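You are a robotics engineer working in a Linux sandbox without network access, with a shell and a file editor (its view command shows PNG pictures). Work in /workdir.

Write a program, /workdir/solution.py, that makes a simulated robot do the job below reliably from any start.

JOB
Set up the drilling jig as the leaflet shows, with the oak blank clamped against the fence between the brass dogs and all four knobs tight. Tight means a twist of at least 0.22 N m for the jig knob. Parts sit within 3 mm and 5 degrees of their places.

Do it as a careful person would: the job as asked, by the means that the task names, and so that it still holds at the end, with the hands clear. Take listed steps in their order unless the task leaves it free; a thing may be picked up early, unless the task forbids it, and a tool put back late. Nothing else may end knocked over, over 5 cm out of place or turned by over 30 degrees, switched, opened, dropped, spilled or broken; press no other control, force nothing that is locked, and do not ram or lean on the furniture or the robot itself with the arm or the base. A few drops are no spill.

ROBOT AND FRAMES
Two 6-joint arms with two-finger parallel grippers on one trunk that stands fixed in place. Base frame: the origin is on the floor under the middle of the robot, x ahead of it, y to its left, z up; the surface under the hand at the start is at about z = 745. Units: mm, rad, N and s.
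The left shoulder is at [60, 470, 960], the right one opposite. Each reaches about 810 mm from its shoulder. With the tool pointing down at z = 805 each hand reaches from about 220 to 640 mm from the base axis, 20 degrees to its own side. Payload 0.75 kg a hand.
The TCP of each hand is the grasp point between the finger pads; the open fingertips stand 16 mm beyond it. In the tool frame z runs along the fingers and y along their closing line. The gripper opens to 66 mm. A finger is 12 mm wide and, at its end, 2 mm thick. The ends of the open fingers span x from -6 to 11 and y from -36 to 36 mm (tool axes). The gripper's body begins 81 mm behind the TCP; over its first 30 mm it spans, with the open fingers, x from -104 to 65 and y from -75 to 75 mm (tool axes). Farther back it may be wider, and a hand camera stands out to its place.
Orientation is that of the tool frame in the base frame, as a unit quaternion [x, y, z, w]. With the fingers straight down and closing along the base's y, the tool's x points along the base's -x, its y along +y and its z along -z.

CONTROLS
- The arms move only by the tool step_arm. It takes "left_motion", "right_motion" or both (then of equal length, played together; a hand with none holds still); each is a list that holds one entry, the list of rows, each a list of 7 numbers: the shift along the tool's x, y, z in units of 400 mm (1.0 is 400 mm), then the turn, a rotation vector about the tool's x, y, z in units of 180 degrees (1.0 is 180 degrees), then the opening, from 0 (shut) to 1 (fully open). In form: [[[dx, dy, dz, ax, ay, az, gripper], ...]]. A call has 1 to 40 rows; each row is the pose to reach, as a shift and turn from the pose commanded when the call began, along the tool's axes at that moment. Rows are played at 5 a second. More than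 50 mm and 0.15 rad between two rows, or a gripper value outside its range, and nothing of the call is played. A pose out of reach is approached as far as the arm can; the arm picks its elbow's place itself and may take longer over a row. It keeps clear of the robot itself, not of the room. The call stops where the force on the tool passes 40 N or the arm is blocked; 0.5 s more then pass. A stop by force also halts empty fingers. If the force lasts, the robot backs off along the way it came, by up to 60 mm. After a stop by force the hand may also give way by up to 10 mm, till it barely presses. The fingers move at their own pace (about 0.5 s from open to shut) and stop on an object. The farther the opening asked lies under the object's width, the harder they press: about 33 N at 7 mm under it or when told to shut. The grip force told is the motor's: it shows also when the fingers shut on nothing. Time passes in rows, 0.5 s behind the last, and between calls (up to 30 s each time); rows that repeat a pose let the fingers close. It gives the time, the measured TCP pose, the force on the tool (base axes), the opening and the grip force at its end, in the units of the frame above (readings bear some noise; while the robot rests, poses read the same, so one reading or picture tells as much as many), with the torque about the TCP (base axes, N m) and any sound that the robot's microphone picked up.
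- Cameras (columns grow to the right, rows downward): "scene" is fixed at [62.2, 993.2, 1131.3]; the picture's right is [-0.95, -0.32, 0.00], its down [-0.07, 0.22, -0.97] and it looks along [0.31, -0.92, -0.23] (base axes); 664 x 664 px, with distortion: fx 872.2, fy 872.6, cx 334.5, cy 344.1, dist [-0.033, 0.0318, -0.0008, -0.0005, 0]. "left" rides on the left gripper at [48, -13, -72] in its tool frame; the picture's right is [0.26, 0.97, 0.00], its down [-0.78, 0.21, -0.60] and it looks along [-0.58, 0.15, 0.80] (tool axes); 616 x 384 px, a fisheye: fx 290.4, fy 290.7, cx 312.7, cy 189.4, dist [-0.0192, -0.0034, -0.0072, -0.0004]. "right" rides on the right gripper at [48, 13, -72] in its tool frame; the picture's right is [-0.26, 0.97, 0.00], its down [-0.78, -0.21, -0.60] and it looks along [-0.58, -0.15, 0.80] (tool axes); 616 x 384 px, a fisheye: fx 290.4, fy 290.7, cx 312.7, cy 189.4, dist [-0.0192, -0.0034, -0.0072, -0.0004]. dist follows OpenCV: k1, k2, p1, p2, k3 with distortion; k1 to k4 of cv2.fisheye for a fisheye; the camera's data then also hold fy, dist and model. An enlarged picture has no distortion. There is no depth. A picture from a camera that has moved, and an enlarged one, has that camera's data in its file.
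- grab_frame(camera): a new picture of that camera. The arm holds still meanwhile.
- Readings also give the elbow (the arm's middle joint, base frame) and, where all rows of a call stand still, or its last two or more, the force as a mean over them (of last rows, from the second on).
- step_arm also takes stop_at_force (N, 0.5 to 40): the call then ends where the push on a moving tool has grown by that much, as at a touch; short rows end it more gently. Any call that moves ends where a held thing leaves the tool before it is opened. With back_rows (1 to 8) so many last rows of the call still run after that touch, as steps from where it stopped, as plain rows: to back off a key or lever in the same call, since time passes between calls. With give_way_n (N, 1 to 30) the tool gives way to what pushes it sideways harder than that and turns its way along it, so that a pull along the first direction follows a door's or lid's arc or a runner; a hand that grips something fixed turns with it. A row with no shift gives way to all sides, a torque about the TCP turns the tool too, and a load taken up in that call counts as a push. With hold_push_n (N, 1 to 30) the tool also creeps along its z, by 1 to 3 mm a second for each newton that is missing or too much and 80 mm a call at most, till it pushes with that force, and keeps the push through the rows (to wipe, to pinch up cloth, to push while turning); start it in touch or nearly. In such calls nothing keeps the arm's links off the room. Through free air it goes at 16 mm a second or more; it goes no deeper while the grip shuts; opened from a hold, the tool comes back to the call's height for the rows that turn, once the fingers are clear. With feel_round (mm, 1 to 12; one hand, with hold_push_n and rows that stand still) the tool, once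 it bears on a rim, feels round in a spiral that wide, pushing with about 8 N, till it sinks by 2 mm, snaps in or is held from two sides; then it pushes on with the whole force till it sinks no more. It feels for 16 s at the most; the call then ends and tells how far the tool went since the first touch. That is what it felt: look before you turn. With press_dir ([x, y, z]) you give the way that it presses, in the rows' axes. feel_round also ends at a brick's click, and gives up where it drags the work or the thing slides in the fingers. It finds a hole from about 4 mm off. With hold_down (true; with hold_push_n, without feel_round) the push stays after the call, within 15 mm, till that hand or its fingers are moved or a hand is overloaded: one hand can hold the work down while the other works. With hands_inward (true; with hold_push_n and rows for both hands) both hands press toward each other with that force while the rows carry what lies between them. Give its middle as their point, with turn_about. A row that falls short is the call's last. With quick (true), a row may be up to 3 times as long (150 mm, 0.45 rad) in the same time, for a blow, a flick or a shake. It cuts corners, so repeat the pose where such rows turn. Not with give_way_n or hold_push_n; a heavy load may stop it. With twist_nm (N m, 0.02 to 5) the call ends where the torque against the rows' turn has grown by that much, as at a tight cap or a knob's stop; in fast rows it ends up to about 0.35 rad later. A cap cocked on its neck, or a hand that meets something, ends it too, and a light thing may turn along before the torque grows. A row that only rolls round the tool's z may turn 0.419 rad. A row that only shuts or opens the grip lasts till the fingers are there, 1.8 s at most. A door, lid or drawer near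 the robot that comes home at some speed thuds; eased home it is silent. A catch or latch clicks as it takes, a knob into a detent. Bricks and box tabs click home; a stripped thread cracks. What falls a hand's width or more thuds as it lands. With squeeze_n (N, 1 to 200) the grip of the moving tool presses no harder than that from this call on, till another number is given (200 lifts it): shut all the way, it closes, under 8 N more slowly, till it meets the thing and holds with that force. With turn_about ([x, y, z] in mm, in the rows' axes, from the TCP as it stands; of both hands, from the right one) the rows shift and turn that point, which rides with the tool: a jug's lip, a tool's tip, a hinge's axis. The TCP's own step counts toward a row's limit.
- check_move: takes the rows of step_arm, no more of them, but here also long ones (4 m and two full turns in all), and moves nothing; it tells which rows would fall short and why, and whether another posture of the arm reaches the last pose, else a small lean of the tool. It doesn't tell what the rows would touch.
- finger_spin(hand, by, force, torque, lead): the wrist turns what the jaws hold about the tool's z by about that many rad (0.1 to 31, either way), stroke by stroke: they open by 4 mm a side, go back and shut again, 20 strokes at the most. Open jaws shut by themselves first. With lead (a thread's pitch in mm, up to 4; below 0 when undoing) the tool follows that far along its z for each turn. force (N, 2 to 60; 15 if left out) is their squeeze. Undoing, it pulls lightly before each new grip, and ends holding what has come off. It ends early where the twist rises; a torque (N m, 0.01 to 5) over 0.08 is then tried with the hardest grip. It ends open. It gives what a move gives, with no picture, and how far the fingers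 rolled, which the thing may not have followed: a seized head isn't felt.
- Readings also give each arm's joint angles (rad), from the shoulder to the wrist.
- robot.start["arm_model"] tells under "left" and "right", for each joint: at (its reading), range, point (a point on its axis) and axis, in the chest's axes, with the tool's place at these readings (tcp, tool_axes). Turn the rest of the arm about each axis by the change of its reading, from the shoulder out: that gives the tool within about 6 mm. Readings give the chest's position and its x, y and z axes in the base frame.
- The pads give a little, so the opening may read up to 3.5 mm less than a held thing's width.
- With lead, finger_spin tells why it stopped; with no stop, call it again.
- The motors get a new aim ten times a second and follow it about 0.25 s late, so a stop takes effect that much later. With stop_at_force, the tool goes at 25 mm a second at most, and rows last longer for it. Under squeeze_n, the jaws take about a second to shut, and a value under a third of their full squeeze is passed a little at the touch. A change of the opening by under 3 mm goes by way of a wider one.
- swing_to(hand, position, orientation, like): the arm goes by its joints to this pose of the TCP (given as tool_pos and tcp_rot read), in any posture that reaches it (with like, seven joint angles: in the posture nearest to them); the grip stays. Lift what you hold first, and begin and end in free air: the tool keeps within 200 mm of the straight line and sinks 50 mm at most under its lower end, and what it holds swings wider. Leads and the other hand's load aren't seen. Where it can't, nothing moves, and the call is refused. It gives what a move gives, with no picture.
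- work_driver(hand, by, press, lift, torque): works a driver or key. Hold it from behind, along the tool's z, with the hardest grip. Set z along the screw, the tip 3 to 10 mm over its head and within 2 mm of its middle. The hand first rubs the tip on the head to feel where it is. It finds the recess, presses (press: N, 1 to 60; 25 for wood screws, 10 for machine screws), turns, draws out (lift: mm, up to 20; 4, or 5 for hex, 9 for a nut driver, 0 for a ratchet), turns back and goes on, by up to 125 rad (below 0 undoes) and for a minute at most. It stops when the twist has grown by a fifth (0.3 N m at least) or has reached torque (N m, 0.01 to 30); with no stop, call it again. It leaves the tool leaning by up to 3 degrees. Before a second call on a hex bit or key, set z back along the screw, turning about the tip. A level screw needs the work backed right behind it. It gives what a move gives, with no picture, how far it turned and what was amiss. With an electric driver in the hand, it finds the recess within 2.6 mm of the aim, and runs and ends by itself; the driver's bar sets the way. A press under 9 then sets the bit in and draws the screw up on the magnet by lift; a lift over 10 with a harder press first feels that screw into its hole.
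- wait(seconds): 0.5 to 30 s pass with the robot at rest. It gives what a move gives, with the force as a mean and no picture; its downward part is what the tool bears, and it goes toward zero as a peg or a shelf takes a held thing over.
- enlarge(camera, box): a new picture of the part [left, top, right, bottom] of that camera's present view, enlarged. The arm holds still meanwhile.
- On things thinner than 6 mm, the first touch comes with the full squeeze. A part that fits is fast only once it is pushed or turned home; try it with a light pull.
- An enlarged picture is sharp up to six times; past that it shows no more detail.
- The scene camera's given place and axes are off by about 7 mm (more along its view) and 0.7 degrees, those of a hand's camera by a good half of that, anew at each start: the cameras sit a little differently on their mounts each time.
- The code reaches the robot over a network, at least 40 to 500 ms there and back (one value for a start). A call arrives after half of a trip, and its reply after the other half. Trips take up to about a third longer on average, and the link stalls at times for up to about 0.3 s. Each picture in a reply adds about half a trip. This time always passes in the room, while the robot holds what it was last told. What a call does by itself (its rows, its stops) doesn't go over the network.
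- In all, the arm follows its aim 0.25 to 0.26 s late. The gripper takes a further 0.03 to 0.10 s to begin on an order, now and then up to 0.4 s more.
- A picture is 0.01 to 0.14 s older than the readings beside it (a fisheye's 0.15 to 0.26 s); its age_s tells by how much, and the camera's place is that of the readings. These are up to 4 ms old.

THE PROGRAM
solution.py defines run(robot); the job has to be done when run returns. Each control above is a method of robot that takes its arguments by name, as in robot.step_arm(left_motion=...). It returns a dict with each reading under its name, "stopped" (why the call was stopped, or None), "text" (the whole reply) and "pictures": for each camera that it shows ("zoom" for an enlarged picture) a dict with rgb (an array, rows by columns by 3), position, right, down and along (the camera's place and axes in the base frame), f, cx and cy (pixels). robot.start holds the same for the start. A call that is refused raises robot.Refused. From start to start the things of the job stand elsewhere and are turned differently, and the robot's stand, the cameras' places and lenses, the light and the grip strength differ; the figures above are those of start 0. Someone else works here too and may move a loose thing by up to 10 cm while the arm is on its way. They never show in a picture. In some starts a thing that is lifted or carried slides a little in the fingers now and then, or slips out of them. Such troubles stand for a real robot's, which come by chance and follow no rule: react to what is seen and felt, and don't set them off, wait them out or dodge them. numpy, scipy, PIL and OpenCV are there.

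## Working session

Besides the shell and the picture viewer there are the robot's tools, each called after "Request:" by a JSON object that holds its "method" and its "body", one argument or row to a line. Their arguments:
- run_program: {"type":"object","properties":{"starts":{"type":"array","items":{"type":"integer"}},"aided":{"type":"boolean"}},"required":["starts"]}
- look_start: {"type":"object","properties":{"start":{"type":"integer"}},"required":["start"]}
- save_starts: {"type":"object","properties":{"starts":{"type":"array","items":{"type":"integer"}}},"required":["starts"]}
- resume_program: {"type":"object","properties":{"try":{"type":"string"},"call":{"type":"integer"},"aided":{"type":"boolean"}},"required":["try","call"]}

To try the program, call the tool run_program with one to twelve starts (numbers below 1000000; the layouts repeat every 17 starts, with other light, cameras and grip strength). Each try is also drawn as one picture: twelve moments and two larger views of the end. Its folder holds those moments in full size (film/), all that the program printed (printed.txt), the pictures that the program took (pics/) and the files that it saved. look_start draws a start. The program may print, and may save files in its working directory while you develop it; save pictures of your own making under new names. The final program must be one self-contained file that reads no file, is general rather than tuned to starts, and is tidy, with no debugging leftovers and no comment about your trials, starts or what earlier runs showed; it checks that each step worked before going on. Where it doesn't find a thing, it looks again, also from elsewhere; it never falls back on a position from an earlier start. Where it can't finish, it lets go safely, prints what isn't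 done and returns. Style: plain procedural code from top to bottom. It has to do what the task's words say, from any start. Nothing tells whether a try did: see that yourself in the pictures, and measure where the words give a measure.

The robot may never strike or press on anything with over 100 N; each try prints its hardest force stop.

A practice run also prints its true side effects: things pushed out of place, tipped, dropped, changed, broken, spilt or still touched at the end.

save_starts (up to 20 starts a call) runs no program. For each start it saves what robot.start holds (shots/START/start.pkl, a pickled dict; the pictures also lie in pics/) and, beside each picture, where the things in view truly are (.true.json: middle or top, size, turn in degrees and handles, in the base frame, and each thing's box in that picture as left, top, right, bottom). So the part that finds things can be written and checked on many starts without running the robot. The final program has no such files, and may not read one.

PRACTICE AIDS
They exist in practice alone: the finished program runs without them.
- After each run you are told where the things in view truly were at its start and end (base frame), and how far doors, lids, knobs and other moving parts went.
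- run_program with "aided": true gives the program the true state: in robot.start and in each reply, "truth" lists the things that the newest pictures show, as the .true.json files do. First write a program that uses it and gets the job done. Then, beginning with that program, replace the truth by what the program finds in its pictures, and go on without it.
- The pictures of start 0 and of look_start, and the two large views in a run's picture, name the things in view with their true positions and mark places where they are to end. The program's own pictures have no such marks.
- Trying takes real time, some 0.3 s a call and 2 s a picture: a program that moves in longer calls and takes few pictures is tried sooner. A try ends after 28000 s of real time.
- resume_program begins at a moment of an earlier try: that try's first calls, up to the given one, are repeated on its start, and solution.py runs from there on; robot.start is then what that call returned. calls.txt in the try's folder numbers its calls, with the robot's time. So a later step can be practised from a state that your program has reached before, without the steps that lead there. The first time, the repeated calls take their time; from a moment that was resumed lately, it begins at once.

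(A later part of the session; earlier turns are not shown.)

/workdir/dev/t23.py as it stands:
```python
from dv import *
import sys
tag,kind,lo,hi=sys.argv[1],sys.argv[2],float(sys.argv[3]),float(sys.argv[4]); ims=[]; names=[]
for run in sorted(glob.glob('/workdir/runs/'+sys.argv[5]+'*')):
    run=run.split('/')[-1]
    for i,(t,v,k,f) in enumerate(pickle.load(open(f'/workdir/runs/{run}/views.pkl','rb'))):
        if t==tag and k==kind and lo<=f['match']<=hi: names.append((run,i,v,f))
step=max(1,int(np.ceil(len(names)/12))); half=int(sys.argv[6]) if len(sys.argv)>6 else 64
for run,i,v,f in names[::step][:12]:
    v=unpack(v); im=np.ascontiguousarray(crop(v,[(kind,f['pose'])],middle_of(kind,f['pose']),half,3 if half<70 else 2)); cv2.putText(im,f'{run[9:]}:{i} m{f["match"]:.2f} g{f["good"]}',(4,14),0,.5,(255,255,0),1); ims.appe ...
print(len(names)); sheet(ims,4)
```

```bash
cd /workdir/dev; grep -v -E "plate \[|DRIFT|found" ../runs/023_start2/out.txt | sed -n 3,32p | cut -c1-160; grep -n -A16 "== blank" ../runs/023_start13/out.txt | grep -v -E "plate \[|DRIFT" | cut -c1-150; python t23.py home inlay 0 1 023 64
```

```text
== insert [29.  0. 12.] left cost 2.8 staged call 57 116.2
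pick insert left tilt 8 [468.8  80.3 754.8] [ 0.1 -0.6 -0.7] match 0.97 seen 0.82 fill 1.00
  miss [-0.8  0.8 -1.1] width 48.9
  grip [ 0.9  0.4 -0.5 -0.3  0.5 -0.2] match 0.91 good 70 [0.2 0.1 0.3 0.4 0.2 0.2]
  set down [412.9 -11.2 786. ] [-1.6  1.5 -1.7 -0.1  0.2 -0. ]
== insert [29.  0. 12.] right cost 0.6  call 76 162.2
pick insert right tilt 8 [411.3  -9.6 786. ] [-0.   0.  -1.2] match 0.88 seen 1.00 fill 1.00
  miss [1. 1. 1.] width 49.1
  grip [-1.   0.   1.  -0.3 -1.   0.1] match 0.93 good 69 [0.2 0.1 0.2 0.4 0.2 0.2]
  dab 0 aim [0. 0. 0.] poised [-0.9 -0.4 -0.5  0.1  0.1] landed [-1.7 -0.5 -2.1 -0.5  0.4  0.1] F 5.5
    stirred [ 0.  -0.1 -4.7 -0.4  0.  -0. ] F 5.4
  sink [ 1.2  0.5  1.6  0.1 -0.3  0.1] F [2.4, 2.2, 6.9]
  home [-0.4  0.2  0.4 -0.5 -1.4 -0.3] match 0.75 good 51 fill 1.00
== fence [70.  0. 30.] right cost 0.9  call 99 206.6
pick fence right tilt 8 [ 323.4 -122.3  755.8] [ 0.5  0.3 -0.3] match 0.99 seen 0.61 fill 1.00
  miss [-0.1  0.6  0.5] width 27.5
  grip [ 0.9 -0.  -0.7  0.2 -0.1  0. ] match 0.95 good 71 [1.2 0.5 0.2 0.8 0.2 0. ]
  dab 0 aim [0. 0. 0.] poised [ 0.2 -0.1 -0.   0.  -0.1] landed [ 0.8 -0.6 -5.7 -0.3  0.4 -0.1] F -1.2
  sink [ 1.4 -0.4  0.1 -0.1 -0.   0. ] F [4.9, 3.0, 7.9]
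  home [-0.  -0.1  0.3  0.1  0.4 -0. ] match 0.99 good 71 fill 1.00
  overview [-0.1  0.1 -0.   0.  -0.   0.1] match 0.89 good 198
  fence [ 0.8 -0.   0.   0.  -0.  -0.1] match 0.95
== dog [30.  90.2 10. ] left cost 3.0  call 117 246.7
pick dog left tilt 30 [540.7  68.5 755.8] [ 0.9 -0.1 -1.2] match 0.89 seen 1.00 fill 0.82
  miss [ 3.5 -3.3 -0.8] width 18.2
  regrip? 0.79 27 -> 0.97 33 [-0.1 -0.1  0.8 -2.2 -4.6  0. ]
  grip [-0.3 -0.2 -1.9  0.5 -2.9 -0.2] match 0.97 good 33 [0.2 0.1 0.2 0.4 0.5 2. ]
  dab 0 aim [0. 0. 0.] poised [ 0.2 -0.2  0.2  0.4 -0.2] landed [-0.2  0.1 -4.2  0.4  0.5 -0.2] F 0.6
  sink [ 0.3 -1.1  6.7 -0.3  0.  -0.2] F [-3.6, 2.9, 5.3]
  sink [ 0.2 -0.8  2.9 -0.   0.1 -0.1] F [-9.4, 10.8, 4.1]
97:== blank [31.  0. 30.] right cost 2.3  call 232 460.6
98-pick blank right tilt 8 [ 535.5 -350.5  756.1] [ 0.2 -0.2  0. ] match 1.00 seen 0.69 fill 0.98
99-  miss [-0.4  1.  -1.3] width 49.3
101-  grip [-0.2 -0.2  0.1  0.1  0.4  0.1] match 0.96 good 66 [0.5 0.1 0.2 0.4 0.1 0.1]
103-  dab 0 aim [0. 0. 0.] poised [ 0.3 -1.7 -0.3 -0.1  0.1] landed [-1.  -1.8 -5.8 -0.5 -0.   0.2] F 1.6
104-  sink [-2.4  0.  -2.3  0.1  0.3  0.2] F [0.8, 1.7, 0.5]
107-  home [-2.5 -0.4 -0.8  0.5 -0.1  0.6] match 0.97 good 74 fill 1.00
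108-  pushed right tilt 8 [ 6.6  6.2 39.7] [-8.2, -6.8, 3.5]
110-  home [-0.3  1.7 -0.3 -0.8 -1.1 -0.4] match 0.42 good 49 fill 1.00
112-  home [-1.8  2.2  1.4 -3.1 -0.1 -0.8] match 0.32 good 39 fill 0.98
11
```

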